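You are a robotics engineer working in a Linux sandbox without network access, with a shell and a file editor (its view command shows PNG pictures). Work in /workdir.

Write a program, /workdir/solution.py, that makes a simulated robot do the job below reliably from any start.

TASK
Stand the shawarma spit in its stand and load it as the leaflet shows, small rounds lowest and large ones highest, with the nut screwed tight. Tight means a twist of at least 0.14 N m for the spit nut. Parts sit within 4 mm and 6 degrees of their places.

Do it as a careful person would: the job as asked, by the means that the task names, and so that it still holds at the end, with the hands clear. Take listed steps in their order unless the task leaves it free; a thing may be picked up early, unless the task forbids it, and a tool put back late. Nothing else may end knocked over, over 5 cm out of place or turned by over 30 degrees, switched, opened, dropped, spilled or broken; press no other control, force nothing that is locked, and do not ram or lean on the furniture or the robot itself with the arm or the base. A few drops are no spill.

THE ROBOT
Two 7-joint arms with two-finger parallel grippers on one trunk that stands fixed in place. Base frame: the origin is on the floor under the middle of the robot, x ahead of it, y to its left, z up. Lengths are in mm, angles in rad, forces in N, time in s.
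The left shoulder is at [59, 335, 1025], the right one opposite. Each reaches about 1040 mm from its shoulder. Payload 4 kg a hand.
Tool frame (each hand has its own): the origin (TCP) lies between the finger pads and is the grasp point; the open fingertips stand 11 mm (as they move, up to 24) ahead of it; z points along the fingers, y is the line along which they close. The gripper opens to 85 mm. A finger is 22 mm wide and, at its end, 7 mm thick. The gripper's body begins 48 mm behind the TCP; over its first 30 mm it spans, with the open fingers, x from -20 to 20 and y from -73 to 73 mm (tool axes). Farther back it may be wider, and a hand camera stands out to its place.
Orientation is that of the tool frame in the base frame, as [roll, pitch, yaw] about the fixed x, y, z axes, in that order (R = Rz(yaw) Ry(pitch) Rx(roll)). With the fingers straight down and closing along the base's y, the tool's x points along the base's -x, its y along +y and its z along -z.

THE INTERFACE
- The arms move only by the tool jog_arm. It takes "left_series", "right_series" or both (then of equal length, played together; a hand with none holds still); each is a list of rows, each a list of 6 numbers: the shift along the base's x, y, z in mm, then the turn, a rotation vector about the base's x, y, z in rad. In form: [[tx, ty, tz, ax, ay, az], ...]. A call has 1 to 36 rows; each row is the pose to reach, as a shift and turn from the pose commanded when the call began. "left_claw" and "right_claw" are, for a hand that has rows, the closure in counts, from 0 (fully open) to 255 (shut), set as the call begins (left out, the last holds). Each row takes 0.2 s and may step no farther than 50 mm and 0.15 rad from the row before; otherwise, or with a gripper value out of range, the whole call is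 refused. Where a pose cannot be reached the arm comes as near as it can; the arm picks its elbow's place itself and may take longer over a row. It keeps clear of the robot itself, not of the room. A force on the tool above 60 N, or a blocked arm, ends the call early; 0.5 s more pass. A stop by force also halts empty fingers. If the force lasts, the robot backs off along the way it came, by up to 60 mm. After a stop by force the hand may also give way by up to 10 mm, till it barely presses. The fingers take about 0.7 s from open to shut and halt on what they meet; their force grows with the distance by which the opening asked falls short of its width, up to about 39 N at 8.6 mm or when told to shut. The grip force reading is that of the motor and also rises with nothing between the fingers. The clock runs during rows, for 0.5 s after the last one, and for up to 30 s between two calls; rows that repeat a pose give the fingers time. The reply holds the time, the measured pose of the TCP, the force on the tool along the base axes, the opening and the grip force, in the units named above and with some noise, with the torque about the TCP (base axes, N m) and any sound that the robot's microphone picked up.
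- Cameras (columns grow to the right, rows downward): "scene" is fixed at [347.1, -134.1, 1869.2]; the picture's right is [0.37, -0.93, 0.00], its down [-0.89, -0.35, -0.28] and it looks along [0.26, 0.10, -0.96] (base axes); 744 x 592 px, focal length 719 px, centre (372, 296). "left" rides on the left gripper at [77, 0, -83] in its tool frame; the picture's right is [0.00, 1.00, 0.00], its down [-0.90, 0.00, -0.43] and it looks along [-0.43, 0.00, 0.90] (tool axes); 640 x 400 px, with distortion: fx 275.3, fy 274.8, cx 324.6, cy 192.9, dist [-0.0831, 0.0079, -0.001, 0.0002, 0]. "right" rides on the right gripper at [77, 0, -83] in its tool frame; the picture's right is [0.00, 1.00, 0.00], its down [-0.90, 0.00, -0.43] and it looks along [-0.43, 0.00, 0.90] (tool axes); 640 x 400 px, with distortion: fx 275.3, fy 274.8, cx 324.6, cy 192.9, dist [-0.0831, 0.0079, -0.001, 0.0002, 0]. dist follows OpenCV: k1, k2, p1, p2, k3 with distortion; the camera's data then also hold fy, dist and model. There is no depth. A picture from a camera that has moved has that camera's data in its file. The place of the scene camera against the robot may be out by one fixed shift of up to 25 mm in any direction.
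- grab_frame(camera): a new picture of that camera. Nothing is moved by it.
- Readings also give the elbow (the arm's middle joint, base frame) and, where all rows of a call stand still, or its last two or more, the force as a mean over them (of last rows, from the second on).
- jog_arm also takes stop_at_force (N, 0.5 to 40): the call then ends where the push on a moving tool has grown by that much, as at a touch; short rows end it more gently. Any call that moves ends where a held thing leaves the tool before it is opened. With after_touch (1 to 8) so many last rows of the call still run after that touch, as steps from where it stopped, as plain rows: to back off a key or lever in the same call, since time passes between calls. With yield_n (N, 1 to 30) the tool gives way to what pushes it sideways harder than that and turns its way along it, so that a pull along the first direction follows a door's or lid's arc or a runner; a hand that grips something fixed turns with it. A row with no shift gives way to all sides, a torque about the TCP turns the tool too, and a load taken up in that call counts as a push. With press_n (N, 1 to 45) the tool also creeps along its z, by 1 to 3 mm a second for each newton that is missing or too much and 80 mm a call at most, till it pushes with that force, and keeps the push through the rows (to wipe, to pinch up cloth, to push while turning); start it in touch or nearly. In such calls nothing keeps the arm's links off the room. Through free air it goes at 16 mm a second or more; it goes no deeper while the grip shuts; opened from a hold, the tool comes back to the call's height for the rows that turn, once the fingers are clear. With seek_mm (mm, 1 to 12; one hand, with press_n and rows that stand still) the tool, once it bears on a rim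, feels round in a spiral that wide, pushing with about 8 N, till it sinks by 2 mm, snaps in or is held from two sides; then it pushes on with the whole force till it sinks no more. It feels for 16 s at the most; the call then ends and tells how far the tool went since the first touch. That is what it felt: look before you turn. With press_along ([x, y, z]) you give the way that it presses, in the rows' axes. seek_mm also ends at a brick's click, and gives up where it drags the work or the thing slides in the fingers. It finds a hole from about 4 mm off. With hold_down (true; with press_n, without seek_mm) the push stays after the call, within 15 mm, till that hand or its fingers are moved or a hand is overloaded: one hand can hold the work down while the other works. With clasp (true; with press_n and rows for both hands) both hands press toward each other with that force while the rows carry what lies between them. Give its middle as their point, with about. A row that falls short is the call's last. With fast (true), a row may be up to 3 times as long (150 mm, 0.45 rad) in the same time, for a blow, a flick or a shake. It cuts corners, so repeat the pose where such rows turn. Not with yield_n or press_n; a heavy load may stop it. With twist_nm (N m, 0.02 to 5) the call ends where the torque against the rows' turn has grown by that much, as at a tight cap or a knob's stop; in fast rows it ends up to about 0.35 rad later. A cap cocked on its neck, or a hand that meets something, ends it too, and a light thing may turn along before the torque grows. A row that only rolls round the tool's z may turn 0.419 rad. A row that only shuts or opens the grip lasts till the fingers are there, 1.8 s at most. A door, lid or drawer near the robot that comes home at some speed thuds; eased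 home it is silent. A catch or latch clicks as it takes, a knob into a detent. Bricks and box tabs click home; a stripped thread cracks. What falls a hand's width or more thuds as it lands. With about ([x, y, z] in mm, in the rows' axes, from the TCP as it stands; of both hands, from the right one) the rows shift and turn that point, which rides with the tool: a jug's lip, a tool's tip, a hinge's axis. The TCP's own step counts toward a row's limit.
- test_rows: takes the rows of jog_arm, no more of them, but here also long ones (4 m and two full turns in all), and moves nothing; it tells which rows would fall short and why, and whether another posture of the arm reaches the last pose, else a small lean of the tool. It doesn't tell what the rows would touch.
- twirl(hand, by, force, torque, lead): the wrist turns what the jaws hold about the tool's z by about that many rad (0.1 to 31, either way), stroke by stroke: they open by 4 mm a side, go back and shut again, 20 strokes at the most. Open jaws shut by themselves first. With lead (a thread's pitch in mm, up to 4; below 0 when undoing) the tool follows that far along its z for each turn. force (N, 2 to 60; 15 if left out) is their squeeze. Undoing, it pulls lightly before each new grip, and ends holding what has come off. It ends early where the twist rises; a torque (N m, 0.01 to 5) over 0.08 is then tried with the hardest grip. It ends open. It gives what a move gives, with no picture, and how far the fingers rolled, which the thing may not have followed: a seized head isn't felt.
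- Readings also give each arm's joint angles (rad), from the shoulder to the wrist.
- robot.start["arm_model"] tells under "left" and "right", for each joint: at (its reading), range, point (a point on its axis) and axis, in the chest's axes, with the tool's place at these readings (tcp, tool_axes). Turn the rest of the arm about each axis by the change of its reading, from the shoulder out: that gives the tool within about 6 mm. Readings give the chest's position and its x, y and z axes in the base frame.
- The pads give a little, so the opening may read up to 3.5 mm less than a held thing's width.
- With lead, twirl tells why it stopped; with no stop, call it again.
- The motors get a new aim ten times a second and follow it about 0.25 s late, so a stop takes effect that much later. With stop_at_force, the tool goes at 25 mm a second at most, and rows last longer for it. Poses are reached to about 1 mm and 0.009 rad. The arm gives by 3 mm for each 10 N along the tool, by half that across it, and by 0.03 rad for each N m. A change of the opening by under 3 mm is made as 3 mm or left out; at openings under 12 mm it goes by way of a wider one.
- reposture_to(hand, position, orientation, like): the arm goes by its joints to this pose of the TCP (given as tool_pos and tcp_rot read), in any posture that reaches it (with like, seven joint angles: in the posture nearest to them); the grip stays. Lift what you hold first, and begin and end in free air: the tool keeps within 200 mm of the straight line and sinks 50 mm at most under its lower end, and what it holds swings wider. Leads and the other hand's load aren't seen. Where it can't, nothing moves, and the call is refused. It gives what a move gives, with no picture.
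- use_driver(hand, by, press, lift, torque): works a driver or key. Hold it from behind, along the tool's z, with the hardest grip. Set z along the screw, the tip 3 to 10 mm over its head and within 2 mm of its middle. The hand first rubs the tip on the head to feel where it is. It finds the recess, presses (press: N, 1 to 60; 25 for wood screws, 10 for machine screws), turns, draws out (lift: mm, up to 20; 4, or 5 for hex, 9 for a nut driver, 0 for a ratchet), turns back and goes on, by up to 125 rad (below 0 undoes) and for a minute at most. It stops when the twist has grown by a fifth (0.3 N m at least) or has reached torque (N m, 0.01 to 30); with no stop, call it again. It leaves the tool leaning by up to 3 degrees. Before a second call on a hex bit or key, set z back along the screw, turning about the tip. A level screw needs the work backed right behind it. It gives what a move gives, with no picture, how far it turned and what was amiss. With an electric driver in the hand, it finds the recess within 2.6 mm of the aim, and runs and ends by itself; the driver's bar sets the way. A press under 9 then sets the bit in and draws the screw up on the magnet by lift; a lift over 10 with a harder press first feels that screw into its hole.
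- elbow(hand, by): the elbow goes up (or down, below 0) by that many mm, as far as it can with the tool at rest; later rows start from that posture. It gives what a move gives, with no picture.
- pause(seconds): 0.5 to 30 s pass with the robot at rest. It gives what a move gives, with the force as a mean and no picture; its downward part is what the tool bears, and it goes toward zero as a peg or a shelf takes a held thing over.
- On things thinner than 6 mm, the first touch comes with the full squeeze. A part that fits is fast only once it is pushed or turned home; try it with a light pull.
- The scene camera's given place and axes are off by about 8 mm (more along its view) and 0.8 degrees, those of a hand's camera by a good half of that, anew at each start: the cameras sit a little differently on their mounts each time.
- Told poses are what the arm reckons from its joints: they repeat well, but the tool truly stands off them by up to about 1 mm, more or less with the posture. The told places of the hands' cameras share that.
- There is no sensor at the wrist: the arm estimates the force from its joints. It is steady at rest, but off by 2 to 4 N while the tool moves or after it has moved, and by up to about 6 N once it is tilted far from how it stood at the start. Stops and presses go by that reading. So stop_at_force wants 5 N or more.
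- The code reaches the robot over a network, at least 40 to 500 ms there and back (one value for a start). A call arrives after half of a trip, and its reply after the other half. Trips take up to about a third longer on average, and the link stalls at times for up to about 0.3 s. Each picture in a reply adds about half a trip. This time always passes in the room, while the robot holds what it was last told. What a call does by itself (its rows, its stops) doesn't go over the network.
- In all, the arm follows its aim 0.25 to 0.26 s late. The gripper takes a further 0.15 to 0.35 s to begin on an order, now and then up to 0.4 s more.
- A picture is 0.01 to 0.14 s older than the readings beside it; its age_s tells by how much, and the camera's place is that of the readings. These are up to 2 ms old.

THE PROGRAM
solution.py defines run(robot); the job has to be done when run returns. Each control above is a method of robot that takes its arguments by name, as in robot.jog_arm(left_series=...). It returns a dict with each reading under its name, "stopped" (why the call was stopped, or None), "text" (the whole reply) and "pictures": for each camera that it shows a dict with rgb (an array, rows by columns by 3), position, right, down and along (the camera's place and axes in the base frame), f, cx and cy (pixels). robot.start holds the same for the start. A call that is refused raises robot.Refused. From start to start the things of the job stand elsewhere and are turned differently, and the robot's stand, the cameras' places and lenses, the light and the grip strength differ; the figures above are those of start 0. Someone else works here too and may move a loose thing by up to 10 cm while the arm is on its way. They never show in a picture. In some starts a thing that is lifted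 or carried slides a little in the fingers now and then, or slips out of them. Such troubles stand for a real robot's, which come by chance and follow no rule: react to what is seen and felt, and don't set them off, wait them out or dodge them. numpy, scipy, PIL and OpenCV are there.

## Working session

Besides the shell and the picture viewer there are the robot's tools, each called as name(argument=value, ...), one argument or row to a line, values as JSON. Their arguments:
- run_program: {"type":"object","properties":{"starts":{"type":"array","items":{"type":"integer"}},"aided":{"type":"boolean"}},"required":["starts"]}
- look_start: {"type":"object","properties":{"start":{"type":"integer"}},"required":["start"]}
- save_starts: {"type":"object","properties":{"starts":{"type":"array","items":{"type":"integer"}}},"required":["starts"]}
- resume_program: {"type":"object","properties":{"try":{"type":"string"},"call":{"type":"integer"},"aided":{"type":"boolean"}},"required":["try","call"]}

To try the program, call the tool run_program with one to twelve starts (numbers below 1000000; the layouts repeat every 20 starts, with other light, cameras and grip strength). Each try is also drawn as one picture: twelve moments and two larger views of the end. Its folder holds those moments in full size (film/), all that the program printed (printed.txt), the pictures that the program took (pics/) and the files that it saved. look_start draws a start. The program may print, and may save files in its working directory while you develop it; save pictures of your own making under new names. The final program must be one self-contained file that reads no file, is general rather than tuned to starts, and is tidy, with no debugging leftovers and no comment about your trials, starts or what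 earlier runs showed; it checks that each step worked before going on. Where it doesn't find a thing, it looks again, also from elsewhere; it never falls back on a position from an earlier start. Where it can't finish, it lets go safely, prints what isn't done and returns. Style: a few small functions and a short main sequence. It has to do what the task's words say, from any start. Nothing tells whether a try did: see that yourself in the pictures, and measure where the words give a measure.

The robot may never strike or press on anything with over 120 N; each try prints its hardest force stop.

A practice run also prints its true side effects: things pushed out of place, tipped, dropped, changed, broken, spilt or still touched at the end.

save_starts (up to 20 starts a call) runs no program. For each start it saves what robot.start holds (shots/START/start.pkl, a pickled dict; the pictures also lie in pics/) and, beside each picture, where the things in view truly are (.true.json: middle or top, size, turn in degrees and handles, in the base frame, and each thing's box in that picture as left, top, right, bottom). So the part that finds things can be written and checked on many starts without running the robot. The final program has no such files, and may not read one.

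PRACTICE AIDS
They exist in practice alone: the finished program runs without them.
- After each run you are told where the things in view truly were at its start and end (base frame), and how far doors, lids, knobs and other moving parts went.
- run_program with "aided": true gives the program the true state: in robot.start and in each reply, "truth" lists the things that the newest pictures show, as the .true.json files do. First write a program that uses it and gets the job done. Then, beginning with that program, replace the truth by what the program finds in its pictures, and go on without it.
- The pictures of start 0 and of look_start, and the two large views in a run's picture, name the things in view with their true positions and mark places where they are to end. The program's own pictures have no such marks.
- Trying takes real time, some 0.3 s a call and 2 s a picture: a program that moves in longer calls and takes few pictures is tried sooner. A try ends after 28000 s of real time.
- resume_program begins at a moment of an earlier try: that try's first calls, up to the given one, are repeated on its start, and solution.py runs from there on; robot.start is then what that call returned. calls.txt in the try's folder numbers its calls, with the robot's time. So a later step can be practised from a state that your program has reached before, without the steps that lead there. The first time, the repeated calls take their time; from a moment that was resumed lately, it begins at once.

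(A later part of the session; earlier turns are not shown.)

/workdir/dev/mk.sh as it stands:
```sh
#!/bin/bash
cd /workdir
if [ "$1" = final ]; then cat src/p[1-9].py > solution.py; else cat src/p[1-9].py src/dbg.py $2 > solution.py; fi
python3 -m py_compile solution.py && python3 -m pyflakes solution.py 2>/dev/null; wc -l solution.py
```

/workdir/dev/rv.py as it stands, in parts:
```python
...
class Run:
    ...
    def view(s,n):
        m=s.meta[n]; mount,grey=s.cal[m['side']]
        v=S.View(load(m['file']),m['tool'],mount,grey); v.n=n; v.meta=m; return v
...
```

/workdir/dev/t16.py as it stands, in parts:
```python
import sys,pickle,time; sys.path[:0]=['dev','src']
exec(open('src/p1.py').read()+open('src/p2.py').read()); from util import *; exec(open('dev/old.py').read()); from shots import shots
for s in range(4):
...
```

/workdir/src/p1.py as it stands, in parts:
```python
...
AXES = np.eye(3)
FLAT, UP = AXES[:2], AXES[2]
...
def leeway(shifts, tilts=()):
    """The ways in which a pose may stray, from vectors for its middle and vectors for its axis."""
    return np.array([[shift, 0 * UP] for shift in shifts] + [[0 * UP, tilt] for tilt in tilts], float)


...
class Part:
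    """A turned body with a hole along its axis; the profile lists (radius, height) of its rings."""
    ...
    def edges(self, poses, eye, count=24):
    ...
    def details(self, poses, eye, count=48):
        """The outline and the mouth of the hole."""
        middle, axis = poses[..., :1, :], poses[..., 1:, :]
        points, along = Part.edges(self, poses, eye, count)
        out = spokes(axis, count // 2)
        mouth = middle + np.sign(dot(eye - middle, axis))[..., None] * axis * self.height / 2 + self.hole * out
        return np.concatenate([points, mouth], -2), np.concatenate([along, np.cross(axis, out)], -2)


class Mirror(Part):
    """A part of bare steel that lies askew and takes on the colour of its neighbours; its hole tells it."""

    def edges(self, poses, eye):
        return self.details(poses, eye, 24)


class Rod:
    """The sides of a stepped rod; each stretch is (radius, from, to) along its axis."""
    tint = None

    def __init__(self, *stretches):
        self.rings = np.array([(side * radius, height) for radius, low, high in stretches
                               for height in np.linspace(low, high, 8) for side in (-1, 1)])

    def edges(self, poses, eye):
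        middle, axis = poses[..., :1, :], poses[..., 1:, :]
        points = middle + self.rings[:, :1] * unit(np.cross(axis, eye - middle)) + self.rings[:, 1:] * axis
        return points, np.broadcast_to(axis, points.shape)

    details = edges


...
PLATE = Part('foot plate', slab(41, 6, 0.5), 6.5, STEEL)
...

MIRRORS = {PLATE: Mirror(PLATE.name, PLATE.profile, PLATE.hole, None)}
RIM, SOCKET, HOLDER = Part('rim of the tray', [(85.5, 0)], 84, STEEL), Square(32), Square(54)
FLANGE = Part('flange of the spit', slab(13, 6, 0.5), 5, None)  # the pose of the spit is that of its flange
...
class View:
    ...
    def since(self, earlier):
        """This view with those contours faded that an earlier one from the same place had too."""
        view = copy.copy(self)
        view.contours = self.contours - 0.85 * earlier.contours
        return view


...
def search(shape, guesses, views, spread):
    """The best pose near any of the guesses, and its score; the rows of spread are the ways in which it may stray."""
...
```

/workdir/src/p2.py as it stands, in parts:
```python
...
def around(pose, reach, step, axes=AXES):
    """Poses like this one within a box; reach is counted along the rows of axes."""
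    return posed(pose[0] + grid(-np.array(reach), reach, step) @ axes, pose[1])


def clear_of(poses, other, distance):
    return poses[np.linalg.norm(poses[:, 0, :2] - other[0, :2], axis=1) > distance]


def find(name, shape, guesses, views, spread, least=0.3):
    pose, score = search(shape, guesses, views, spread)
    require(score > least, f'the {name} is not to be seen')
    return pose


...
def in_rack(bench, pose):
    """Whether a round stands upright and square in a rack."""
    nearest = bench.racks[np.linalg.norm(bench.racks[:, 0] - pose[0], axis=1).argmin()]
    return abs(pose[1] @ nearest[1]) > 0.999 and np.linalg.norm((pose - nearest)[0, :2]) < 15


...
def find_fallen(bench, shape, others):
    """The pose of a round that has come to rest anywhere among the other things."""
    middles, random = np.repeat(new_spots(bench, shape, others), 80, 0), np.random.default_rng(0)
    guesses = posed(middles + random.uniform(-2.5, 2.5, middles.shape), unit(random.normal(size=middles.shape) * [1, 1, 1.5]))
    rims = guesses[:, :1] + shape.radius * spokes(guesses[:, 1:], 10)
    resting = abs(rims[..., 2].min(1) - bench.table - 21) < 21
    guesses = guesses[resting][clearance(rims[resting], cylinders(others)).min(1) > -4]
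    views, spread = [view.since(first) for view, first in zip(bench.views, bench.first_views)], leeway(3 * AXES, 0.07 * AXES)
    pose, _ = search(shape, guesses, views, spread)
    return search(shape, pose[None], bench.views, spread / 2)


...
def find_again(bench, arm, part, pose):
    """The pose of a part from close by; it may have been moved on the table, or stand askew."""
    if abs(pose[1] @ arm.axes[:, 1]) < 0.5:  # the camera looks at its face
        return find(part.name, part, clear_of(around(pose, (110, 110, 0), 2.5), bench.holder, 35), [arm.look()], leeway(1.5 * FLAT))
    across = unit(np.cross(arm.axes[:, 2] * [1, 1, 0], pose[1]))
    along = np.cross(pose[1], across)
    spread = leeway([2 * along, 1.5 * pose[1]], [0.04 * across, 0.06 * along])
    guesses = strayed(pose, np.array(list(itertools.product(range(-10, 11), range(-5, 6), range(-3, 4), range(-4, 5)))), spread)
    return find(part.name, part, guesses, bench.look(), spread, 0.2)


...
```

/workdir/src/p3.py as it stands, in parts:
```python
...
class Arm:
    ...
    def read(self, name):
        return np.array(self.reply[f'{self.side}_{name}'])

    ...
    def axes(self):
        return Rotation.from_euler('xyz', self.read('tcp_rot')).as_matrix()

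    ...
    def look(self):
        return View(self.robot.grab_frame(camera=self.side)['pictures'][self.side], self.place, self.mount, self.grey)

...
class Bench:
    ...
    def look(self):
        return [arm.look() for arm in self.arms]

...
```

```bash
cd /workdir; cat src/p4.py
```

```text
# ---------------------------------------------------------------- the spit

TWISTS = (0, 3, 6, 9, 6, 3, 0, -3, -6, -9, -6, -3, 0, 4, 8, 12, 15, 10, 5, 0, -4, -8, -12, -15)


def take_spit(bench, arm, spit):
    """Grip the spit low on its shaft after a close look; gives its pose in the tool frame."""
    axes = arm.leaning(25, 55)
    before = spit[0] + 73 * UP - 70 * axes[:, 2]
    arm.opening = OPEN
    arm.go((np.r_[before[:2], arm.place[2]], axes), (before, axes))
    views = bench.look()
    spit = find('spit', SHAFT, around(spit, (30, 30, 0), 2), views, leeway(FLAT, 0.005 * FLAT))
    bench.socket = fit(SOCKET, bench.socket, views, leeway(FLAT, 0.01 * FLAT))
    arm.go((spit[0] + 73 * spit[1] - 8 * axes[:, 2], axes), step=10, stop_at_force=10)
    arm.grip(0)
    return arm.relative(spit)


def insert_spit(arm, held, seat):
    """Lower the square foot into the socket; where it stays on the rim, turn it to and fro."""
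    axes = arm.axes
    arm.settle(seat + 36 * UP - axes @ held[0], axes)
    arm.shift(-45 * UP, step=4, stop_at_force=8)
    for angle in TWISTS:
        if arm.absolute(held)[0, 2] < seat[2] + 15:
            break
        turned = turn(np.radians(angle) * UP) @ axes
        stance = np.r_[(seat - turned @ held[0])[:2], arm.place[2]], turned
        arm.move(stance, stance, stance, press_n=8, press_along=[0, 0, -1])
    arm.shift(-20 * UP, step=4, stop_at_force=10)
    require(arm.absolute(held)[0, 2] < seat[2] + 15, 'the spit does not go into the stand')


def stand_spit(bench):
    spit = find_spit(bench)
    if np.linalg.norm(spit[0] - bench.socket[0]) > 15:
        arm, watcher = bench.hands_for(spit[0])
        aside = watcher.stance((560, 200, 1000), 35, 70)
        watcher.go(aside, (bench.socket[0] + watcher.own(-80, 100, 126), watcher.leaning(50, 70)))
        held = take_spit(bench, arm, spit)
        arm.carry('spit', (arm.place + 55 * UP, arm.axes), step=10)
        held, seat = find_held_spit(arm, watcher, held), bench.spit[0]
        twist = np.arctan2(np.cross(bench.holder[1], bench.socket[1])[2], bench.holder[1] @ bench.socket[1])
        axes = turn(((twist + np.pi / 4) % (np.pi / 2) - np.pi / 4) * UP) @ arm.axes
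        over = seat + 50 * UP - axes @ held[0]
        arm.carry('spit', (np.r_[arm.place[:2], over[2]], arm.axes), (over, axes), step=10, stop_at_force=10)
        insert_spit(arm, find_held_spit(arm, watcher, held), seat)
        arm.release(40, -60 * arm.axes[:, 2])
        find('spit in the stand', SHAFT, around(bench.spit, (1, 1, 0), 1), bench.look(), leeway(0.5 * FLAT, 0.005 * FLAT))
        watcher.go(aside)
    for each in bench.arms:
        each.home()


# ---------------------------------------------------------------- taking

# The tool's axes, the part's pose in the tool frame, the way out to a place for a close look, and the two openings.
Grip = collections.namedtuple('Grip', 'axes held back opening squeeze')


def face_grip(part, y, z):
    """A grip on the two faces of a round."""
    spare = (LARGE.radius - part.radius) / 4  # keeps the knuckles off larger neighbours
    held = posed((part.radius + spare - 0.5) * AXES[2], AXES[1])
    return Grip(np.column_stack([np.cross(y, z), y, z]), held, -50 * z, part.radius / 2, part.squeeze)


def usual_grip(arm, part, pose):
    """The grip for a round in its rack, or for one of the parts that stand on the table."""
    if part in ROUNDS:
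        across = -np.sign(pose[1, 1]) * pose[1]
        ahead = unit(np.cross(UP, across))
        return face_grip(part, across, unit(ahead - 0.45 * np.cross(across, ahead)))
    axes = arm.leaning(30, 42)
    middle = [-4, 0, 15] + (part.height / 2 - (14 if part is TOMATO else 11)) * UP @ axes
    return Grip(axes, posed(middle, UP @ axes), 60 * UP, 2 * part.radius + 16, part.squeeze)


def fingertip(opening):
    """How far the fingertips stand ahead of the TCP."""
    return np.sqrt(57.15 ** 2 - (opening / 2 - 5.87) ** 2) - 32.85


def pinch(arm, part, normal, inward):
    """A grip on a lying round, with the corner of the inner finger in its hole and the outer one, a little lower, at its rim."""
    dip = turn(-arm.sign * np.radians(part.height / 2 - 3) * arm.inward(inward))
    axes, opening = aligning(UP, normal) @ dip @ arm.leaning(inward, 45), part.radius + 6
    middle = [-11, arm.sign * (opening / 2 + 3.5), fingertip(opening)] + (6 - part.height / 2) * normal @ axes
    return Grip(axes, posed(middle, normal @ axes), 35 * normal, opening, part.radius - 9.5)


def hand_points(opening):
    """Points of the hand and the wrist in the tool frame."""
    half, tip = opening / 2, fingertip(opening)
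    finger = np.r_[grid((-11, half, tip - 22), (11, half + 7, tip), 7.33), grid((-11, half, -44), (11, half + 11, 0), 11),
                   grid((-16, half, -80), (16, half + 32, -48), 16)]
    return np.r_[finger, finger * [1, -1, 1], grid((-52, -40, -120), (97, 40, -80), 20), grid((-45, -45, -330), (45, 45, -150), 30)]


def free_grips(bench, arm, part, pose):
    """The grips on a fallen round that leave room for the hand, the most promising first."""
    normal, bodies, rated = pose[1] * np.copysign(1, pose[1, 2]), obstacles(bench, bench.found), []
    faces = [(face_grip(part, y, z), 3) for z in spokes(normal, 36) for y in (normal, -normal)]
    for grip, bonus in faces + [(pinch(arm, part, normal, inward), 0) for inward in range(-60, 100, 10)]:
        place = pose[0] - grip.axes @ grip.held[0]
        strain = Rotation.from_matrix(grip.axes.T @ arm.leaning(15, 50)).magnitude()
        if strain < 1.6 and 270 < np.linalg.norm(place - 310 * grip.axes[:, 2] - arm.own(*SHOULDER_JOINT)) < 700:
            way = [share * grip.back + rise * UP for share in (0, 0.5, 1) for rise in (0, 30, 90)]
            room = clearance(place + np.array(way)[:, None] + hand_points(grip.opening) @ grip.axes.T, bodies).min()
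            rated += [(min(room, 6) + bonus - 3 * strain + np.random.uniform(0, 1.5), grip)] * int(room > -8)
    return [grip for _, grip in sorted(rated, key=lambda each: -each[0])]


def take(bench, arm, part, pose, grip):
    """Grip a part after a close look at it; gives its pose in the tool frame."""
    arm.opening = grip.opening
    for _ in range(3):
        before = pose[0] - grip.axes @ grip.held[0] + grip.back
        arm.go((before + 90 * UP, grip.axes), (before, grip.axes))
        expected, pose = pose, find_again(bench, arm, part, pose)
        if part in ROUNDS or np.linalg.norm(pose[0] - expected[0]) < 10:
            break
        arm.shift(90 * UP)
    skew = aligning(expected[1], pose[1])
    place = pose[0] - skew @ grip.axes @ grip.held[0]
    axes = grip.axes if expected[1] @ pose[1] > 0.992 else skew @ grip.axes  # a slight skew straightens in the grip
    arm.settle(place + skew @ grip.back, axes)
    arm.move((place, axes), step=8, stop_at_force=8)
    require(np.linalg.norm(arm.place - place) < 4, f'the way to the {part.name} is blocked')
    arm.grip(grip.squeeze)
    require(arm.holding, f'the fingers missed the {part.name}')
    held = grip.held.copy()
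    held[0, ::2] = arm.relative(pose)[0, ::2]
    return held


def hand_over(bench, giver, taker, part, held):
    """Let the other hand take a pinched round by its faces; gives its pose in that hand."""
    middle, axes = bench.spit[0] + taker.own(30, 110, TIP + 55), pinch(giver, part, UP, 50).axes
    raised = giver.place + (middle - giver.absolute(held)[0]) * UP
    giver.carry(part.name, (raised, giver.axes), (middle - axes @ held[0], axes), step=20)
    _, y, z = taker.leaning(35, 90, 90 * taker.sign).T
    held = take(bench, taker, part, giver.absolute(held), face_grip(part, y, z))
    giver.release(giver.read('gripper_width') + 5, 50 * UP)
    giver.home()
    taker.way_back = [(np.r_[taker.place[:2], bench.table + 100], taker.axes)]
    return held


def retrieve(bench, arm, other, part, pose):
    """Pick up a fallen round; gives the hand that has it in the end, the free hand, and the round's pose in the tool frame."""
    other.home()
    for grip in free_grips(bench, arm, part, pose)[:5]:
        before = pose[0] - grip.axes @ grip.held[0] + grip.back
        if arm.move((np.r_[before[:2], 1050], grip.axes)):
            held, offset = take(bench, arm, part, pose, grip), (pose[0] - bench.spit[0]) * [1, 1, 0]
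            aside = unit(offset) * max(0, part.radius + LARGE.radius + 12 - np.linalg.norm(offset))  # out from under the stack
            arm.carry(part.name, (arm.place + 8 * UP, arm.axes), (arm.place + 14 * UP + aside, arm.axes), step=5)
            return (arm, other, held) if held[1, 1] == 1 else (other, arm, hand_over(bench, arm, other, part, held))
        arm.home()
    raise Mishap(f'there is no room to grip the {part.name}')


# ---------------------------------------------------------------- loading

HOVER = 12


def bring(bench, arm, part, held):
    """Lift a part and bring it beside the tip of the spit, its hole upright."""
    level = bench.spit[0] + (TIP + HOVER + part.height / 2) * UP
    arm.carry(part.name, (arm.place + 50 * UP, arm.axes), step=12)
    if part in ROUNDS:
        axes, ahead = arm.leaning(28, 90, 90 * arm.sign), (part.radius + 15) * arm.inward(28)
        way = [(arm.place + (level - arm.absolute(held)[0]) * UP, arm.axes), (level + arm.own(-10, 160, 6) - axes @ held[0], axes)]
    else:
        axes, ahead = arm.leaning(55, 42), (part.radius + 35) * arm.inward(55)
        way = [(arm.place + 70 * UP, axes), (level + arm.own(-70, 130, 20) - axes @ held[0], axes)]
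    arm.carry(part.name, *way, (level - ahead - axes @ held[0], axes), step=35)


def thread(bench, arm, part, held):
    """Set the hole of a held part over the tip of the spit and lower it on; gives its pose in the tool frame."""
    beside, axes, tip = arm.place, arm.axes, bench.spit[0] + TIP * UP
    depth = 17 if part is NUT else min(34, tip[2] - bench.top + 1)
    for misses in range(16):
        held = find_held(bench, arm, part, held)
        axis = axes @ held[1] * np.sign(axes[2] @ held[1])
        if axis[2] < 0.98:
            axes = turn(np.cross(axis, UP)) @ axes
        aim = tip + part.hole / 4 * np.sqrt(misses) * heading(137.5 * misses)
        over = aim + (HOVER + part.height / 2) * UP - axes @ held[0]
        arm.go((np.r_[arm.place[:2], over[2]], axes))
        arm.settle(over, axes)
        arm.shift(-(HOVER + depth) * UP, step=4, stop_at_force=7)
        if not arm.holding or over[2] - HOVER - arm.place[2] > (4 if part is NUT else depth - 7):
            return held
        if part is NUT and not arm.shift(8 * UP, step=1.5, stop_at_force=9):  # once on the thread it withstands a pull
            return held
        arm.go((over, axes), (np.r_[beside[:2], over[2]], axes), step=15)
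    raise Mishap(f'the {part.name} does not go onto the spit')


def lay(bench, arm, part, held):
    """Lower a threaded part as far as the fingers fit, let it go and draw the hand back."""
    if part in ROUNDS:
        height = max(bench.table + 105, bench.top + part.height / 2 + 24)
        opening, back = max(2 * (height - bench.top - 16), part.height + 10), -45 * arm.axes[:, 2]
    else:
        height = bench.top + part.height / 2 + (8 if part is NUT else 1)
        opening, back = 2 * part.radius + 16, 40 * UP - 50 * arm.inward(55)
    arm.shift((height - arm.absolute(held)[0, 2]) * UP, step=5, stop_at_force=15 if part in ROUNDS else 7)
    arm.release(opening, back)


def load(bench, part):
    """Put one part on the spit."""
    pose = next((pose for other, pose in bench.found if other is part), None)
    require(pose is not None, f'the {part.name} is not to be seen')
    bench.found = [entry for entry in bench.found if entry[1] is not pose]
    arm, watcher = bench.hands_for(pose[0])
    arm.home()
    if part in ROUNDS and not in_rack(bench, pose):
        arm, watcher, held = retrieve(bench, arm, watcher, part, pose)
    else:
        bench.watch(watcher)
        held = take(bench, arm, part, pose, usual_grip(arm, part, pose))
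    bring(bench, arm, part, held)
    bench.watch(watcher)
    lay(bench, arm, part, thread(bench, arm, part, held))
    require(on_stack(bench, part, bench.look()), f'the {part.name} is not on the stack')
    arm.shift(arm.own(-10, 100, 0))


# ---------------------------------------------------------------- the nut

STROKE = np.linspace(-28, 39.5, 11)  # inward headings of the left hand; four and a half of the nut's 24 knurls
NUT_IN_HAND = np.array([-7.5, 0, 18.8])
PITCH, TIGHT = 1, 0.14


def about_nut(arm, middle, angle):
    axes = arm.leaning(angle, 42)
    return middle - axes @ NUT_IN_HAND, axes


def knurls(arm, middle):
    """Where the nut's middle is, and the phase of its knurls."""
    view = arm.look()
    middle = find('nut', NUT, around(posed(middle), (4, 4, 0), 1), [view], leeway(0.5 * FLAT))[0]
    ring = sample(view.smooth, view.project(middle + 7 * UP + 13.2 * spokes(UP, 240))[None])[0].sum(1)
    return middle, np.angle(np.fft.rfft(ring)[24])


def stroke(arm, middle, lowest):
    """Turn the nut on by one stroke with the hardest grip and come back; gives the twist that it bore at the end."""
    arm.grip(0)
    require(arm.holding, 'the fingers missed the nut')
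    heights = np.maximum(middle[2] - PITCH * (STROKE - STROKE[0]) / 360, lowest)
    arm.go(*[about_nut(arm, np.r_[middle[:2], height], angle) for height, angle in zip(heights, STROKE)][1:])
    twist = arm.read('moment')[2]
    arm.grip(38)
    twist -= arm.read('moment')[2]
    middle[2] = heights[-1]
    arm.go(*[about_nut(arm, middle, angle) for angle in STROKE[-2::-1]])
    return twist


def tighten(bench):
    """Screw the nut down till it stays behind in the turning fingers."""
    arm, middle, lowest = bench.left, bench.spit[0] + TIP * UP, bench.spit[0, 2] + SHOULDER + NUT.height / 2
    for each in bench.arms:
        each.home()
    arm.reposture(arm.stance(*SURVEY[0]), WRIST_DOWN)
    arm.opening = 45
    arm.go(about_nut(arm, middle + 50 * UP, 28))
    middle, _ = knurls(arm, middle)
    arm.go(about_nut(arm, middle, 28), step=10, stop_at_force=10)
    arm.go(*[about_nut(arm, middle, angle) for angle in STROKE[8::-1]])
    _, phase = knurls(arm, middle)
    twists, tight = [], False
    for _ in range(60):
        twist, before = stroke(arm, middle, lowest), phase
        _, phase = knurls(arm, middle)
        twists = twists[-4:] + [twist] if np.cos(phase - before) > 0.3 else []
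        tight = len(twists) == 5 and np.median(twists) > TIGHT
        if tight:
            break
    arm.release(45, 50 * UP)
    require(tight, 'the nut does not come tight')


# ---------------------------------------------------------------- the job

def persist(bench, parts, step, *arguments, done=lambda: False):
    """Carry out a step; after a mishap clear the hands, look over the table anew and try again."""
    for _ in range(5):
        try:
            return step(bench, *arguments)
        except Mishap as mishap:
            print(mishap)
        bench.clear_hands()
        bench.survey()
        if done():
            return
        bench.found = find_parts(bench, parts)
        if parts and parts[0] in ROUNDS:
            bench.found = with_fallen(bench, parts, bench.found)
    raise Mishap('giving up')


def run(robot):
    bench, parts = Bench(robot), ROUNDS + TOPS
    try:
        bench.get_bearings()
        bench.found = find_parts(bench, parts)
        persist(bench, parts, stand_spit)
        while parts:
            persist(bench, parts, load, parts[0], done=lambda: on_stack(bench, parts[0], bench.views))
            bench.loaded.append(parts.pop(0))
        persist(bench, parts, tighten)
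    except (Mishap, robot.Refused) as mishap:
        print(mishap, '- not done:', ', '.join([part.name for part in parts] + ['tightening the nut']))
    bench.clear_hands()
```

```bash
cd /workdir; cat dev/f3.py; echo ------; cat dev/f8.py; echo ------; cat dev/n12.py; echo -----; cat dev/f1.py | head -70
```

```text
import sys,re,time,copy; sys.path.insert(0,'dev')
from f1 import *
class Rob:
    start={}
res={}
for i in (range(int(sys.argv[1]),len(C),2) if len(sys.argv)==2 else map(int,sys.argv[1:])):
    c=C[i]; b0=mk(c); t=c['t']; part=part_of(t)
    b=S.Bench(Rob()); 
    for k in ('table','racks','socket','holder','views','first_views'): setattr(b,k,getattr(b0,k))
    parts=list(S.ROUNDS); extra=[]
    for u in c['all']:
        if u is not t and ('round' in u['name'] or 'plate' in u['name']) and (abs(u['tilt']-90)>9):
            parts.remove(part_of(u)); extra.append((S.Part('x',S.slab(25,70,1),1,None),S.posed(u['centre'])))
    parts.remove(part); parts=[part]+parts+S.TOPS
    t0=time.time(); F=S.find_parts(b,parts)+extra; F=S.with_fallen(b,parts,F); t1=time.time()
    p,pose=F[0]; b.found=[f for f in F[1:] if f[0].name!='x']; arm=b.hands_for(pose[0])[0]
    score=S.ranked(S.MIRRORS.get(p,p),pose[None],b.views,1)[1][0]
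    G=S.free_grips(b,arm,p,pose); out=''
    for g in G[:2]:
        place=pose[0]-g.axes@g.held[0]; room=S.clearance(place+S.hand_points(g.opening)@g.axes.T,S.obstacles(b,b.found)).min()
        out+=f" [{'face' if g.held[1,1]==1 else 'pinch'} z {(g.axes[:,2]*10).round().astype(int)} x {(g.axes[:,0]*10).round().astype(int)} room {room:.0f}]"
    print(i,part.name[:5],t['centre'],t['tilt'],'|',p.name[:5],pose[0]-t['centre'],f"tilt {np.degrees(np.arccos(abs(pose[1,2]))):.0f} sc {score:.2f} {t1-t0:.0f}+{time.time()-t1:.0f}s n{len(G)}",out,flush=True)
------
import sys,re,time,copy; sys.path.insert(0,'dev')
from f1 import *
class Rob:
    start={}
M=S.Part('foot plate', S.slab(41, 6, 0.5), 6.5, None); H=S.MIRRORS[S.PLATE]
for i in map(int,sys.argv[1:]):
    c=C[i]; b0=mk(c); t=c['t']
    b=S.Bench(Rob())
    for k in ('table','racks','socket','holder','views','first_views'): setattr(b,k,getattr(b0,k))
    F=[f for f in S.find_racked(b,S.ROUNDS) if f[0] is not S.PLATE and f[1][0,1]<0]
    rng=np.random.default_rng(0); g=S.posed(np.array(t['centre'])+rng.uniform(-16,16,(150000,3)),S.unit(rng.normal(size=(150000,3))))
    rims=g[:,:1]+41*S.spokes(g[:,1:],10); g=g[S.clearance(rims,S.cylinders(F)).min(1)>-4]
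    print(i,t['centre'],t['tilt'],len(g))
    for nm,sh in (('outline',M),('hole',H)):
      for vn,vs in (('all',b.views),('near',b.views[1::2]),('since near',[v.since(f) for v,f in zip(b.views,b.first_views)][1::2])):
        p,s=S.search(sh,g,vs,S.leeway(1.5*S.AXES,0.04*S.AXES)); print('   ',nm,vn,p[0]-t['centre'],f"tilt {np.degrees(np.arccos(abs(p[1,2]))):.0f}",p[1]*10,round(s,2))
------

_bring0, _retrieve0, _free0, _with0, _load0 = bring, retrieve, free_grips, with_fallen, load
_D = dict(rng=None, done=set())
def _tr(part, near):
    T = sorted([t for t in _S['truth'] if part.name.split()[0] in t['name']], key=lambda t: np.linalg.norm(np.array(t['centre']) - near))
    return (T[0]['centre'], T[0]['tilt']) if T else None
def bring(bench, arm, part, held):
    rng, k = _D['rng'], len(bench.loaded)
    if k in _D['done'] or rng.uniform() > 0.7:
        _D['done'].add(k); return _bring0(bench, arm, part, held)
    _D['done'].add(k)
    h = rng.uniform(60, 190)
    arm.carry(part.name, (arm.place + 50 * UP, arm.axes), step=12)
    arm.carry(part.name, (arm.place + (h - 50) * UP, arm.axes), step=35)
    off = np.array([rng.uniform(-25, 15), rng.uniform(-22, 22), 0]) * (h > 110) + [0, rng.uniform(-6, 6), 0]
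    arm.carry(part.name, (arm.place + off, turn(np.radians([rng.uniform(-14, 14), 0, rng.uniform(-10, 10)])) @ arm.axes), step=35)
    arm.way_back = []
    arm.grip(part.height + 8); arm.shift(0 * UP); arm.shift(30 * UP)
    raise Mishap(f'DROP {k} {part.name} {h:.0f}')
def with_fallen(bench, parts, found):
    r = _with0(bench, parts, found)
    log('FALLEN', r[0][0].name, r[0][1][0].round(1), r[0][1][1], 'true', _tr(r[0][0], r[0][1][0]), 'rack' if in_rack(bench, r[0][1]) else '')
    return r
def free_grips(bench, arm, part, pose):
    G = _free0(bench, arm, part, pose)
    for g in G[:1]:
        room = clearance(pose[0] - g.axes @ g.held[0] + hand_points(g.opening) @ g.axes.T, obstacles(bench, bench.found)).min()
        log('GRIP', 'face' if g.held[1, 1] == 1 else 'pinch', g.axes[:, 2], g.axes[:, 0], f'room {room:.0f} of {len(G)}')
    return G
def load(bench, part):
    _load0(bench, part); log('LOADED', len(bench.loaded), part.name)
def _run0(robot):
    bench, parts = Bench(robot), ROUNDS + TOPS
    _D['rng'] = np.random.default_rng(int(robot.start['pictures']['left']['rgb'].sum()))
    try:
        bench.get_bearings()
        bench.found = find_parts(bench, parts)
        persist(bench, parts, stand_spit)
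        while parts[0] in ROUNDS:
            persist(bench, parts, load, parts[0], done=lambda: on_stack(bench, parts[0], bench.views))
            bench.loaded.append(parts.pop(0))
    except (Mishap, robot.Refused) as mishap:
        print(mishap, '- not done:', len(parts))
    bench.clear_hands()
-----
import sys,re,time; sys.path.insert(0,'dev')
from t3 import *
C=sum([pickle.load(open(f'dev/fallen{k}.pkl','rb')) for k in (2,1,3)],[])
def mk(c):
    R=Run(c['run']); b=B(); b.views=[R.view(n) for n in c['ns']]
    ns=[n for n,m in R.meta.items() if m.get('where','').startswith('survey')]; b.first_views=[R.view(n) for p in zip(ns[:7],ns[7:14]) for n in p]
    for k in ('table','racks','socket','holder'): setattr(b,k,c[k])
    b.spit=S.posed(b.socket[0]+3*S.UP); b.top=b.socket[0,2]+6
    return b
def part_of(t): return [p for p in S.ROUNDS if p.name.split()[0] in t['name']][0]
if __name__=='__main__':
  seen=set()
  for c in C[:27]:
    if (c['run'],c['ns'][0]) in seen: continue
    seen.add((c['run'],c['ns'][0])); b=mk(c); F=S.find_racked(b,S.ROUNDS); out=[]
    for part,pose in F:
        t=min(c['all'],key=lambda t:np.linalg.norm(pose[0]-t['centre'])); e=np.linalg.norm(pose[0]-t['centre'])
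        ok=e<9 and part.name.split()[0] in t['name'] and abs(t['tilt']-90)<9
        s=S.ranked(part,pose[None],b.views,1)[1][0]
        out.append(f"{part.name[0]}{s:.2f}{'' if ok else '!'}")
    print(c['run'],*out)
  t0=time.time(); S.evidence(S.MEDIUM,np.repeat(F[0][1][None],2000,0),b.views[0]); print(time.time()-t0)
```

```bash
cd /workdir; python3 - <<'E'
import re
p='src/p1.py'; s=open(p).read()
a=s.index('class Mirror(Part):'); b=s.index('class Rod:')
s=s[:a]+s[b:]
s=s.replace("MIRRORS = {PLATE: Mirror(PLATE.name, PLATE.profile, PLATE.hole, None)}\n","ASKEW = {PLATE: Part(PLATE.name, PLATE.profile, PLATE.hole, None)}  # steel that lies askew mirrors its neighbours' colour\n")
s=s.replace("points, along = Part.edges(self, poses, eye, count)","points, along = self.edges(poses, eye, count)")
open(p,'w').write(s)
p='src/p2.py'; s=open(p).read()
s=s.replace("MIRRORS.get","ASKEW.get")
old=s[s.index("    views, spread = [view.since(first)"):s.index("def with_fallen")]
new='''    spread, matches = leeway(3 * AXES, 0.07 * AXES), []
    for index, arm in enumerate(bench.arms):
        views, near = bench.views[index::2], guesses[arm.sign * guesses[:, 0, 1] > 0]
        if len(near):
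            pose, _ = search(shape, near, [view.since(first) for view, first in zip(views, bench.first_views[index::2])], spread)
            matches.append(search(shape, pose[None], views, spread / 2))
    return max(matches, key=lambda match: match[1], default=(None, 0))


'''
s=s.replace(old,new)
open(p,'w').write(s)
E
sed -i 's/S.MIRRORS/S.ASKEW/' dev/f3.py; dev/mk.sh; (timeout 560 python3 dev/f3.py 0 > /tmp/f3_0.txt 2>&1 &) ; timeout 560 python3 dev/f3.py 1 > /tmp/f3_1.txt 2>&1; sleep 5; sort -n /tmp/f3_0.txt /tmp/f3_1.txt | cut -c1-135
```

```text
1138 solution.py
0 fat r [753.0, -327.0, 793.0] 40 | fat r [0.4 0.1 2.3] tilt 39 sc 0.52 30+0s n25  [face z [10 -2 -1] x [2 8 6] room 6] [face z [ 9 -3 
1 large [555.0, 227.0, 756.0] 9 | large [-0.2  1.5  1.7] tilt 6 sc 0.69 26+0s n24  [pinch z [ 7  0 -7] x [7 0 7] room 19] [pinch z [ 7 
2 small [773.0, 305.0, 801.0] 58 | small [-1.1  0.3  1.5] tilt 57 sc 0.53 24+0s n25  [face z [10 -1 -1] x [1 5 8] room 1] [face z [10  
3 mediu [783.0, -69.0, 760.0] 15 | mediu [-0.4  0.4  0.9] tilt 13 sc 0.72 23+0s n12  [pinch z [ 5  5 -7] x [7 2 6] room -2] [pinch z [ 
4 fat r [573.0, 153.0, 764.0] 157 | fat r [-0.7  1.7  1.1] tilt 20 sc 0.60 29+0s n23  [pinch z [ 9  1 -4] x [4 2 9] room 18] [pinch z [
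5 fat r [751.0, -340.0, 791.0] 63 | fat r [-178.6  494.6  -26. ] tilt 20 sc 0.60 28+0s n23  [pinch z [ 9 -2 -4] x [ 4 -1  9] room 17] [
6 mediu [748.0, -444.0, 750.0] 4 | mediu [0.3 2.3 3.2] tilt 2 sc 0.66 24+0s n19  [pinch z [ 7  2 -7] x [7 1 7] room 9] [pinch z [ 7  3 
7 large [802.0, 23.0, 761.0] 166 | large [-1.6  1.5  0.8] tilt 13 sc 0.77 24+0s n9  [pinch z [ 5 -4 -8] x [ 8 -1  6] room 6] [pinch z [
8 fat r [755.0, -327.0, 793.0] 40 | fat r [-1.9 -0.   1.3] tilt 39 sc 0.50 32+0s n25  [face z [10 -2 -1] x [2 8 6] room 4] [face z [ 9 
9 large [627.0, 281.0, 747.0] 180 | large [-0.7  1.1  1.6] tilt 2 sc 0.73 25+0s n25  [pinch z [ 5 -5 -7] x [ 6 -4  7] room 5] [pinch z 
10 large [802.0, 52.0, 759.0] 168 | large [-1.3  1.2  2.4] tilt 11 sc 0.79 25+0s n10  [pinch z [ 6 -2 -8] x [8 0 6] room 4] [pinch z [ 
11 fat r [653.0, 296.0, 747.0] 0 | fat r [-1.   0.3  0.8] tilt 2 sc 0.70 33+0s n23  [pinch z [ 7 -2 -7] x [ 7 -1  7] room 6] [pinch z [
12 foot  [731.0, -215.0, 802.0] 123 | foot  [-1.2 -0.4  0.2] tilt 56 sc 0.56 23+0s n22  [pinch z [ 4 -2 -9] x [ 4  9 -1] room 7] [pinch
13 small [752.0, 267.0, 802.0] 121 | small [-0.2 -1.  -0.6] tilt 57 sc 0.59 25+0s n25  [face z [10  0  0] x [ 0 -5  8] room 1] [face z 
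14 mediu [883.0, -200.0, 747.0] 180 | mediu [-1.2  0.1  0.7] tilt 3 sc 0.69 27+0s n12  [pinch z [ 7  1 -7] x [ 7 -1  7] room -1] [pinch
15 fat r [756.0, -310.0, 806.0] 58 | fat r [-1.4  0.5  2.7] tilt 58 sc 0.56 28+0s n23  [face z [10  1  2] x [-3  5  8] room 0] [face z 
16 large [736.0, 132.0, 774.0] 28 | large [-0.3  1.7  1.7] tilt 26 sc 0.61 25+0s n22  [pinch z [ 7  6 -4] x [5 0 9] room 5] [pinch z [ 
17 small [759.0, 309.0, 811.0] 66 | small [-2.7 -1.3 -1.1] tilt 66 sc 0.60 26+0s n24  [face z [10  1 -1] x [1 4 9] room 4] [face z [10 
18 fat r [677.0, 209.0, 759.0] 8 | fat r [-1.1 -0.   1.2] tilt 10 sc 0.55 28+0s n19  [pinch z [ 8 -3 -6] x [ 6 -2  8] room 13] [pinch z
19 fat r [676.0, -320.0, 757.0] 13 | fat r [ -0.1 528.9   3.2] tilt 10 sc 0.55 28+1s n19  [pinch z [ 8 -3 -6] x [ 5 -2  8] room 13] [pi
20 foot  [751.0, -190.0, 777.0] 135 | foot  [-1.6  2.1  1.7] tilt 46 sc 0.59 25+0s n20  [face z [ 8  4 -4] x [ 6 -5  6] room -4] [face 
21 small [761.0, 296.0, 787.0] 117 | small [  25.7 -527.5   -4.8] tilt 86 sc 0.34 26+0s n12  [face z [ 6  1 -8] x [8 0 6] room -3] [fac
22 small [760.0, -287.0, 792.0] 156 | small [-1.7  0.7 -1. ] tilt 20 sc 0.54 26+0s n21  [pinch z [ 1  4 -9] x [3 8 4] room 8] [face z [
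23 fat r [779.0, 163.0, 795.0] 100 | fat r [-0.6  1.7  3.3] tilt 80 sc 0.44 29+0s n14  [face z [ 6  1 -8] x [ 8 -1  6] room -7] [face z
24 small [818.0, -60.0, 747.0] 0 | small [-2.   0.1  0.2] tilt 4 sc 0.72 28+0s n11  [pinch z [ 7 -2 -7] x [ 6 -3  7] room 1] [pinch z [
25 mediu [746.0, 245.0, 797.0] 46 | mediu [  81.  -291.1  -36.3] tilt 3 sc 0.73 25+0s n12  [pinch z [ 7  3 -7] x [7 2 7] room 16] [pinc
26 mediu [829.0, -46.0, 761.0] 0 | mediu [-2.2 -0.4 -0.1] tilt 3 sc 0.73 24+0s n11  [pinch z [ 7  2 -7] x [7 1 7] room 15] [pinch z [ 7
27 large [749.0, 73.0, 766.0] 167 | large [-1.6  2.1  1.7] tilt 13 sc 0.75 26+0s n14  [pinch z [ 5  2 -8] x [7 5 5] room 6] [pinch z [ 
28 mediu [856.0, -532.0, 747.0] 180 | mediu [-1.2  0.8  0.9] tilt 3 sc 0.70 26+0s n9  [pinch z [ 7  1 -7] x [7 1 7] room 8] [pinch z [ 
29 large [748.0, 90.0, 772.0] 174 | large [-0.6  2.6  0.3] tilt 4 sc 0.73 26+0s n18  [pinch z [ 7  4 -7] x [6 4 7] room 14] [pinch z [ 
30 small [766.0, 305.0, 801.0] 59 | small [-1.  -0.1 -0.2] tilt 57 sc 0.55 25+0s n26  [face z [10 -1 -1] x [1 5 8] room -0] [face z [10
31 fat r [782.0, -331.0, 792.0] 129 | fat r [-3.2  0.1  1.3] tilt 50 sc 0.56 29+1s n22  [face z [10  2 -2] x [ 2 -6  7] room 6] [face z
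32 fat r [785.0, -330.0, 792.0] 127 | fat r [-2.9  0.4  1.9] tilt 53 sc 0.56 28+1s n22  [face z [ 7  4 -5] x [ 7 -4  6] room -7] [face 
33 fat r [801.0, -336.0, 789.0] 141 | fat r [-2.3 -0.5 -0.3] tilt 38 sc 0.58 29+1s n22  [pinch z [ 5  0 -9] x [6 8 3] room 14] [pinch z
34 large [840.0, 97.0, 788.0] 145 | large [  7.7 -47.9 -42.2] tilt 2 sc 0.79 25+0s n12  [pinch z [ 7 -1 -7] x [7 1 7] room 0] [pinch z 
35 foot  [747.0, -195.0, 779.0] 37 | foot  [-0.4  0.1  2.1] tilt 39 sc 0.44 24+0s n20  [face z [ 9 -4 -3] x [5 7 5] room 0] [face z [9 
36 foot  [769.0, -197.0, 778.0] 42 | foot  [0.2 1.8 1.5] tilt 44 sc 0.34 24+0s n24  [face z [ 9 -3 -3] x [5 6 6] room -4] [face z [ 9 -
37 foot  [758.0, -227.0, 787.0] 103 | foot  [ 24.4 -25.8   9.1] tilt 87 sc 0.35 23+0s n12  [face z [10  0 -2] x [ 2 -1 10] room -5] [fa
```

```bash
cd /workdir; python3 - <<'E'
p='src/p2.py'; s=open(p).read()
s=s.replace("""    if abs(pose[1] @ arm.axes[:, 1]) < 0.5:  # the camera looks at its face
        return find(part.name, part, clear_of(around(pose, (110, 110, 0), 2.5), bench.holder, 35), [arm.look()], leeway(1.5 * FLAT))
""","""    shape = part if in_rack(bench, pose) else ASKEW.get(part, part)
    if abs(pose[1] @ arm.axes[:, 1]) < 0.5:  # the camera looks at its face
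        return find(part.name, shape, clear_of(around(pose, (110, 110, 0), 2.5), bench.holder, 35), [arm.look()], leeway(1.5 * FLAT))
""").replace("return find(part.name, part, guesses, bench.look(), spread, 0.2)","return find(part.name, shape, guesses, bench.look(), spread, 0.2)")
open(p,'w').write(s)
E
sed -i 's/rng.uniform() > 0.7:/rng.uniform() > (0.6 if k else 0.2):/' dev/n12.py; dev/mk.sh dev dev/n12.py
```

```text
1183 solution.py
```

run_program(
  starts=[4,5,6,7],
  aided=true,
)

```text
start 4: the program ran to its end; ended at 839 s after 357 calls; force stops 0; side effects: none; picture: runs/031_start4/film.png
truly, at the start (base frame, mm): shawarma spit middle [625.0, 170.0, 877.0], turned -90.0 degrees; foot plate middle [760.0, -194.0, 787.0], turned 90.0 degrees; small chicken round middle [760.0, 286.0, 789.0], turned 90.0 degrees; small chicken round middle [760.0, -286.0, 789.0], turned 90.0 degrees; fat round middle [760.0, 194.0, 794.0], turned 90.0 degrees; medium chicken round middle [760.0, 240.0, 799.0], turned -180.0 degrees; medium chicken round middle [760.0, -148.0, 799.0], turned -180.0 degrees; medium chicken round middle [760.0, -378.0, 799.0], turned -180.0 degrees; fat round middle [760.0, -332.0, 794.0], turned 90.0 degrees; large chicken round middle [760.0, 332.0, 809.0], turned 90.0 degrees; large chicken round middle [760.0, 148.0, 809.0], turned 90.0 degrees; large chicken round middle [760.0, -240.0, 809.0], turned 90.0 degrees; onion half middle [543.0, -149.0, 750.0], turned -74.0 degrees; cored tomato middle [647.0, -270.0, 757.0], turned -98.0 degrees; top collar middle [640.0, -368.0, 746.0], turned -53.0 degrees; spit nut middle [637.0, 279.0, 747.0], turned -97.0 degrees
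truly, at the end (base frame, mm): shawarma spit middle [690.0, 0.0, 877.0], turned -90.0 degrees; foot plate middle [690.0, 0.0, 783.0], turned -50.0 degrees; small chicken round middle [689.0, 1.0, 793.0], turned -68.0 degrees; small chicken round middle [760.0, -286.0, 789.0], turned 90.0 degrees; fat round middle [760.0, 194.0, 794.0], turned 90.0 degrees; medium chicken round middle [761.0, 240.0, 799.0], turned 180.0 degrees; medium chicken round middle [760.0, -148.0, 799.0], turned -180.0 degrees; medium chicken round middle [760.0, -378.0, 799.0], turned -180.0 degrees; fat round middle [760.0, -332.0, 794.0], turned 90.0 degrees; large chicken round middle [761.0, 332.0, 809.0], turned 90.0 degrees; large chicken round middle [777.0, 153.0, 810.0], turned -4.0 degrees; large chicken round middle [760.0, -240.0, 809.0], turned 90.0 degrees; onion half middle [543.0, -149.0, 750.0], turned -74.0 degrees; cored tomato middle [647.0, -270.0, 757.0], turned -98.0 degrees; top collar middle [640.0, -368.0, 746.0], turned -53.0 degrees; spit nut middle [637.0, 279.0, 747.0], turned -97.0 degrees
DROP 1 small round 150
the small round is not to be seen
the small round is not to be seen
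the way to the small round is blocked
the small round is not to be seen
the small round is not to be seen
giving up - not done: 13

start 5: the program ran to its end; ended at 1768 s after 879 calls; force stops 0; side effects: none; picture: runs/031_start5/film.png
truly, at the start (base frame, mm): shawarma spit middle [625.0, 170.0, 877.0], turned -90.0 degrees; foot plate middle [760.0, -194.0, 787.0], turned 90.0 degrees; small chicken round middle [760.0, 286.0, 789.0], turned 90.0 degrees; small chicken round middle [760.0, -286.0, 789.0], turned 90.0 degrees; fat round middle [760.0, 194.0, 794.0], turned 90.0 degrees; medium chicken round middle [760.0, 240.0, 799.0], turned 180.0 degrees; medium chicken round middle [760.0, -148.0, 799.0], turned 180.0 degrees; medium chicken round middle [760.0, -378.0, 799.0], turned 180.0 degrees; fat round middle [760.0, -332.0, 794.0], turned 90.0 degrees; large chicken round middle [760.0, 332.0, 809.0], turned 90.0 degrees; large chicken round middle [760.0, 148.0, 809.0], turned 90.0 degrees; large chicken round middle [760.0, -240.0, 809.0], turned 90.0 degrees; onion half middle [519.0, -51.0, 750.0], turned -115.0 degrees; cored tomato middle [545.0, -206.0, 757.0], turned -112.0 degrees; top collar middle [647.0, -275.0, 746.0], turned -120.0 degrees; spit nut middle [503.0, 227.0, 747.0], turned -78.0 degrees
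truly, at the end (base frame, mm): shawarma spit middle [690.0, 0.0, 877.0], turned -90.0 degrees; foot plate middle [690.0, 1.0, 783.0], turned -43.0 degrees; small chicken round middle [689.0, 1.0, 793.0], turned -131.0 degrees; small chicken round middle [689.0, 0.0, 807.0], turned -38.0 degrees; medium chicken round middle [689.0, 1.0, 835.0], turned -92.0 degrees; medium chicken round middle [689.0, 0.0, 863.0], turned 148.0 degrees; medium chicken round middle [690.0, -1.0, 849.0], turned 29.0 degrees; fat round middle [689.0, 0.0, 821.0], turned -32.0 degrees; large chicken round middle [689.0, 1.0, 905.0], turned -93.0 degrees; large chicken round middle [689.0, -1.0, 919.0], turned 88.0 degrees; large chicken round middle [689.0, 1.0, 891.0], turned -91.0 degrees; onion half middle [519.0, -51.0, 750.0], turned -115.0 degrees; cored tomato middle [545.0, -206.0, 757.0], turned -112.0 degrees; top collar middle [647.0, -275.0, 746.0], turned -120.0 degrees; spit nut middle [503.0, 227.0, 747.0], turned -78.0 degrees
DROP 1 small round 118
the small round is not on the stack
DROP 5 medium round 89
the medium round is not to be seen
DROP 7 fat round 88
DROP 8 large round 133
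DROP 10 large round 189
the way of the large round is blocked
the way of the large round is blocked
the large round slipped out of the fingers

start 6: the program ran to its end; ended at 1384 s after 629 calls; force stops 0; side effects: none; picture: runs/031_start6/film.png
truly, at the start (base frame, mm): shawarma spit middle [625.0, 170.0, 877.0], turned -90.0 degrees; foot plate middle [760.0, -194.0, 787.0], turned 90.0 degrees; small chicken round middle [760.0, 286.0, 789.0], turned 90.0 degrees; small chicken round middle [760.0, -286.0, 789.0], turned 90.0 degrees; fat round middle [760.0, 194.0, 794.0], turned 90.0 degrees; medium chicken round middle [760.0, 240.0, 799.0], turned 180.0 degrees; medium chicken round middle [760.0, -148.0, 799.0], turned 180.0 degrees; medium chicken round middle [760.0, -378.0, 799.0], turned 180.0 degrees; fat round middle [760.0, -332.0, 794.0], turned 90.0 degrees; large chicken round middle [760.0, 332.0, 809.0], turned 90.0 degrees; large chicken round middle [760.0, 148.0, 809.0], turned 90.0 degrees; large chicken round middle [760.0, -240.0, 809.0], turned 90.0 degrees; onion half middle [581.0, -131.0, 750.0], turned -111.0 degrees; cored tomato middle [549.0, -242.0, 757.0], turned -56.0 degrees; top collar middle [607.0, -339.0, 746.0], turned -114.0 degrees; spit nut middle [495.0, 222.0, 747.0], turned -81.0 degrees
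truly, at the end (base frame, mm): shawarma spit middle [690.0, 0.0, 877.0], turned -90.0 degrees; foot plate middle [690.0, 0.0, 783.0], turned -47.0 degrees; small chicken round middle [689.0, 0.0, 793.0], turned -122.0 degrees; small chicken round middle [689.0, -1.0, 807.0], turned -38.0 degrees; medium chicken round middle [689.0, 0.0, 863.0], turned -97.0 degrees; medium chicken round middle [689.0, -1.0, 849.0], turned -37.0 degrees; medium chicken round middle [689.0, 0.0, 835.0], turned 94.0 degrees; fat round middle [689.0, 0.0, 821.0], turned -8.0 degrees; large chicken round middle [689.0, 0.0, 905.0], turned -93.0 degrees; large chicken round middle [688.0, -1.0, 919.0], turned -143.0 degrees; large chicken round middle [689.0, 1.0, 891.0], turned 112.0 degrees; onion half middle [581.0, -131.0, 750.0], turned -111.0 degrees; cored tomato middle [549.0, -242.0, 757.0], turned -56.0 degrees; top collar middle [607.0, -339.0, 746.0], turned -114.0 degrees; spit nut middle [495.0, 222.0, 747.0], turned -81.0 degrees
DROP 1 small round 92
DROP 3 fat round 84
DROP 4 medium round 162
DROP 8 large round 172
DROP 10 large round 175

start 7: the program ran to its end; ended at 771 s after 324 calls; force stops 0; side effects: none; picture: runs/031_start7/film.png
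truly, at the start (base frame, mm): shawarma spit middle [625.0, 170.0, 877.0], turned -90.0 degrees; foot plate middle [760.0, -194.0, 787.0], turned 90.0 degrees; small chicken round middle [760.0, 286.0, 789.0], turned 90.0 degrees; small chicken round middle [760.0, -286.0, 789.0], turned 90.0 degrees; fat round middle [760.0, 194.0, 794.0], turned 90.0 degrees; medium chicken round middle [760.0, 240.0, 799.0], turned 180.0 degrees; medium chicken round middle [760.0, -148.0, 799.0], turned 180.0 degrees; medium chicken round middle [760.0, -378.0, 799.0], turned 180.0 degrees; fat round middle [760.0, -332.0, 794.0], turned 90.0 degrees; large chicken round middle [760.0, 332.0, 809.0], turned 90.0 degrees; large chicken round middle [760.0, 148.0, 809.0], turned 90.0 degrees; large chicken round middle [760.0, -240.0, 809.0], turned 90.0 degrees; onion half middle [583.0, -81.0, 750.0], turned -126.0 degrees; cored tomato middle [583.0, -256.0, 757.0], turned -104.0 degrees; top collar middle [513.0, -321.0, 746.0], turned -88.0 degrees; spit nut middle [536.0, 180.0, 747.0], turned -73.0 degrees
truly, at the end (base frame, mm): shawarma spit middle [690.0, 0.0, 877.0], turned -90.0 degrees; small chicken round middle [765.0, 305.0, 801.0], turned -128.0 degrees; small chicken round middle [689.0, -1.0, 793.0], turned -39.0 degrees; fat round middle [760.0, 194.0, 794.0], turned 90.0 degrees; medium chicken round middle [760.0, 240.0, 799.0], turned 180.0 degrees; medium chicken round middle [760.0, -148.0, 799.0], turned 180.0 degrees; medium chicken round middle [760.0, -378.0, 799.0], turned 180.0 degrees; fat round middle [760.0, -332.0, 794.0], turned 90.0 degrees; large chicken round middle [760.0, 337.0, 809.0], turned -90.0 degrees; large chicken round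 middle [771.0, 153.0, 810.0], turned -4.0 degrees; large chicken round middle [760.0, -240.0, 809.0], turned 91.0 degrees; onion half middle [583.0, -81.0, 750.0], turned -126.0 degrees; cored tomato middle [583.0, -256.0, 757.0], turned -104.0 degrees; top collar middle [513.0, -321.0, 746.0], turned -88.0 degrees; spit nut middle [536.0, 180.0, 747.0], turned -73.0 degrees
DROP 2 small round 100
the left hand did not get where it was to go
the way to the small round is blocked
the way to the small round is blocked
the way to the small round is blocked
giving up - not done: 13
```

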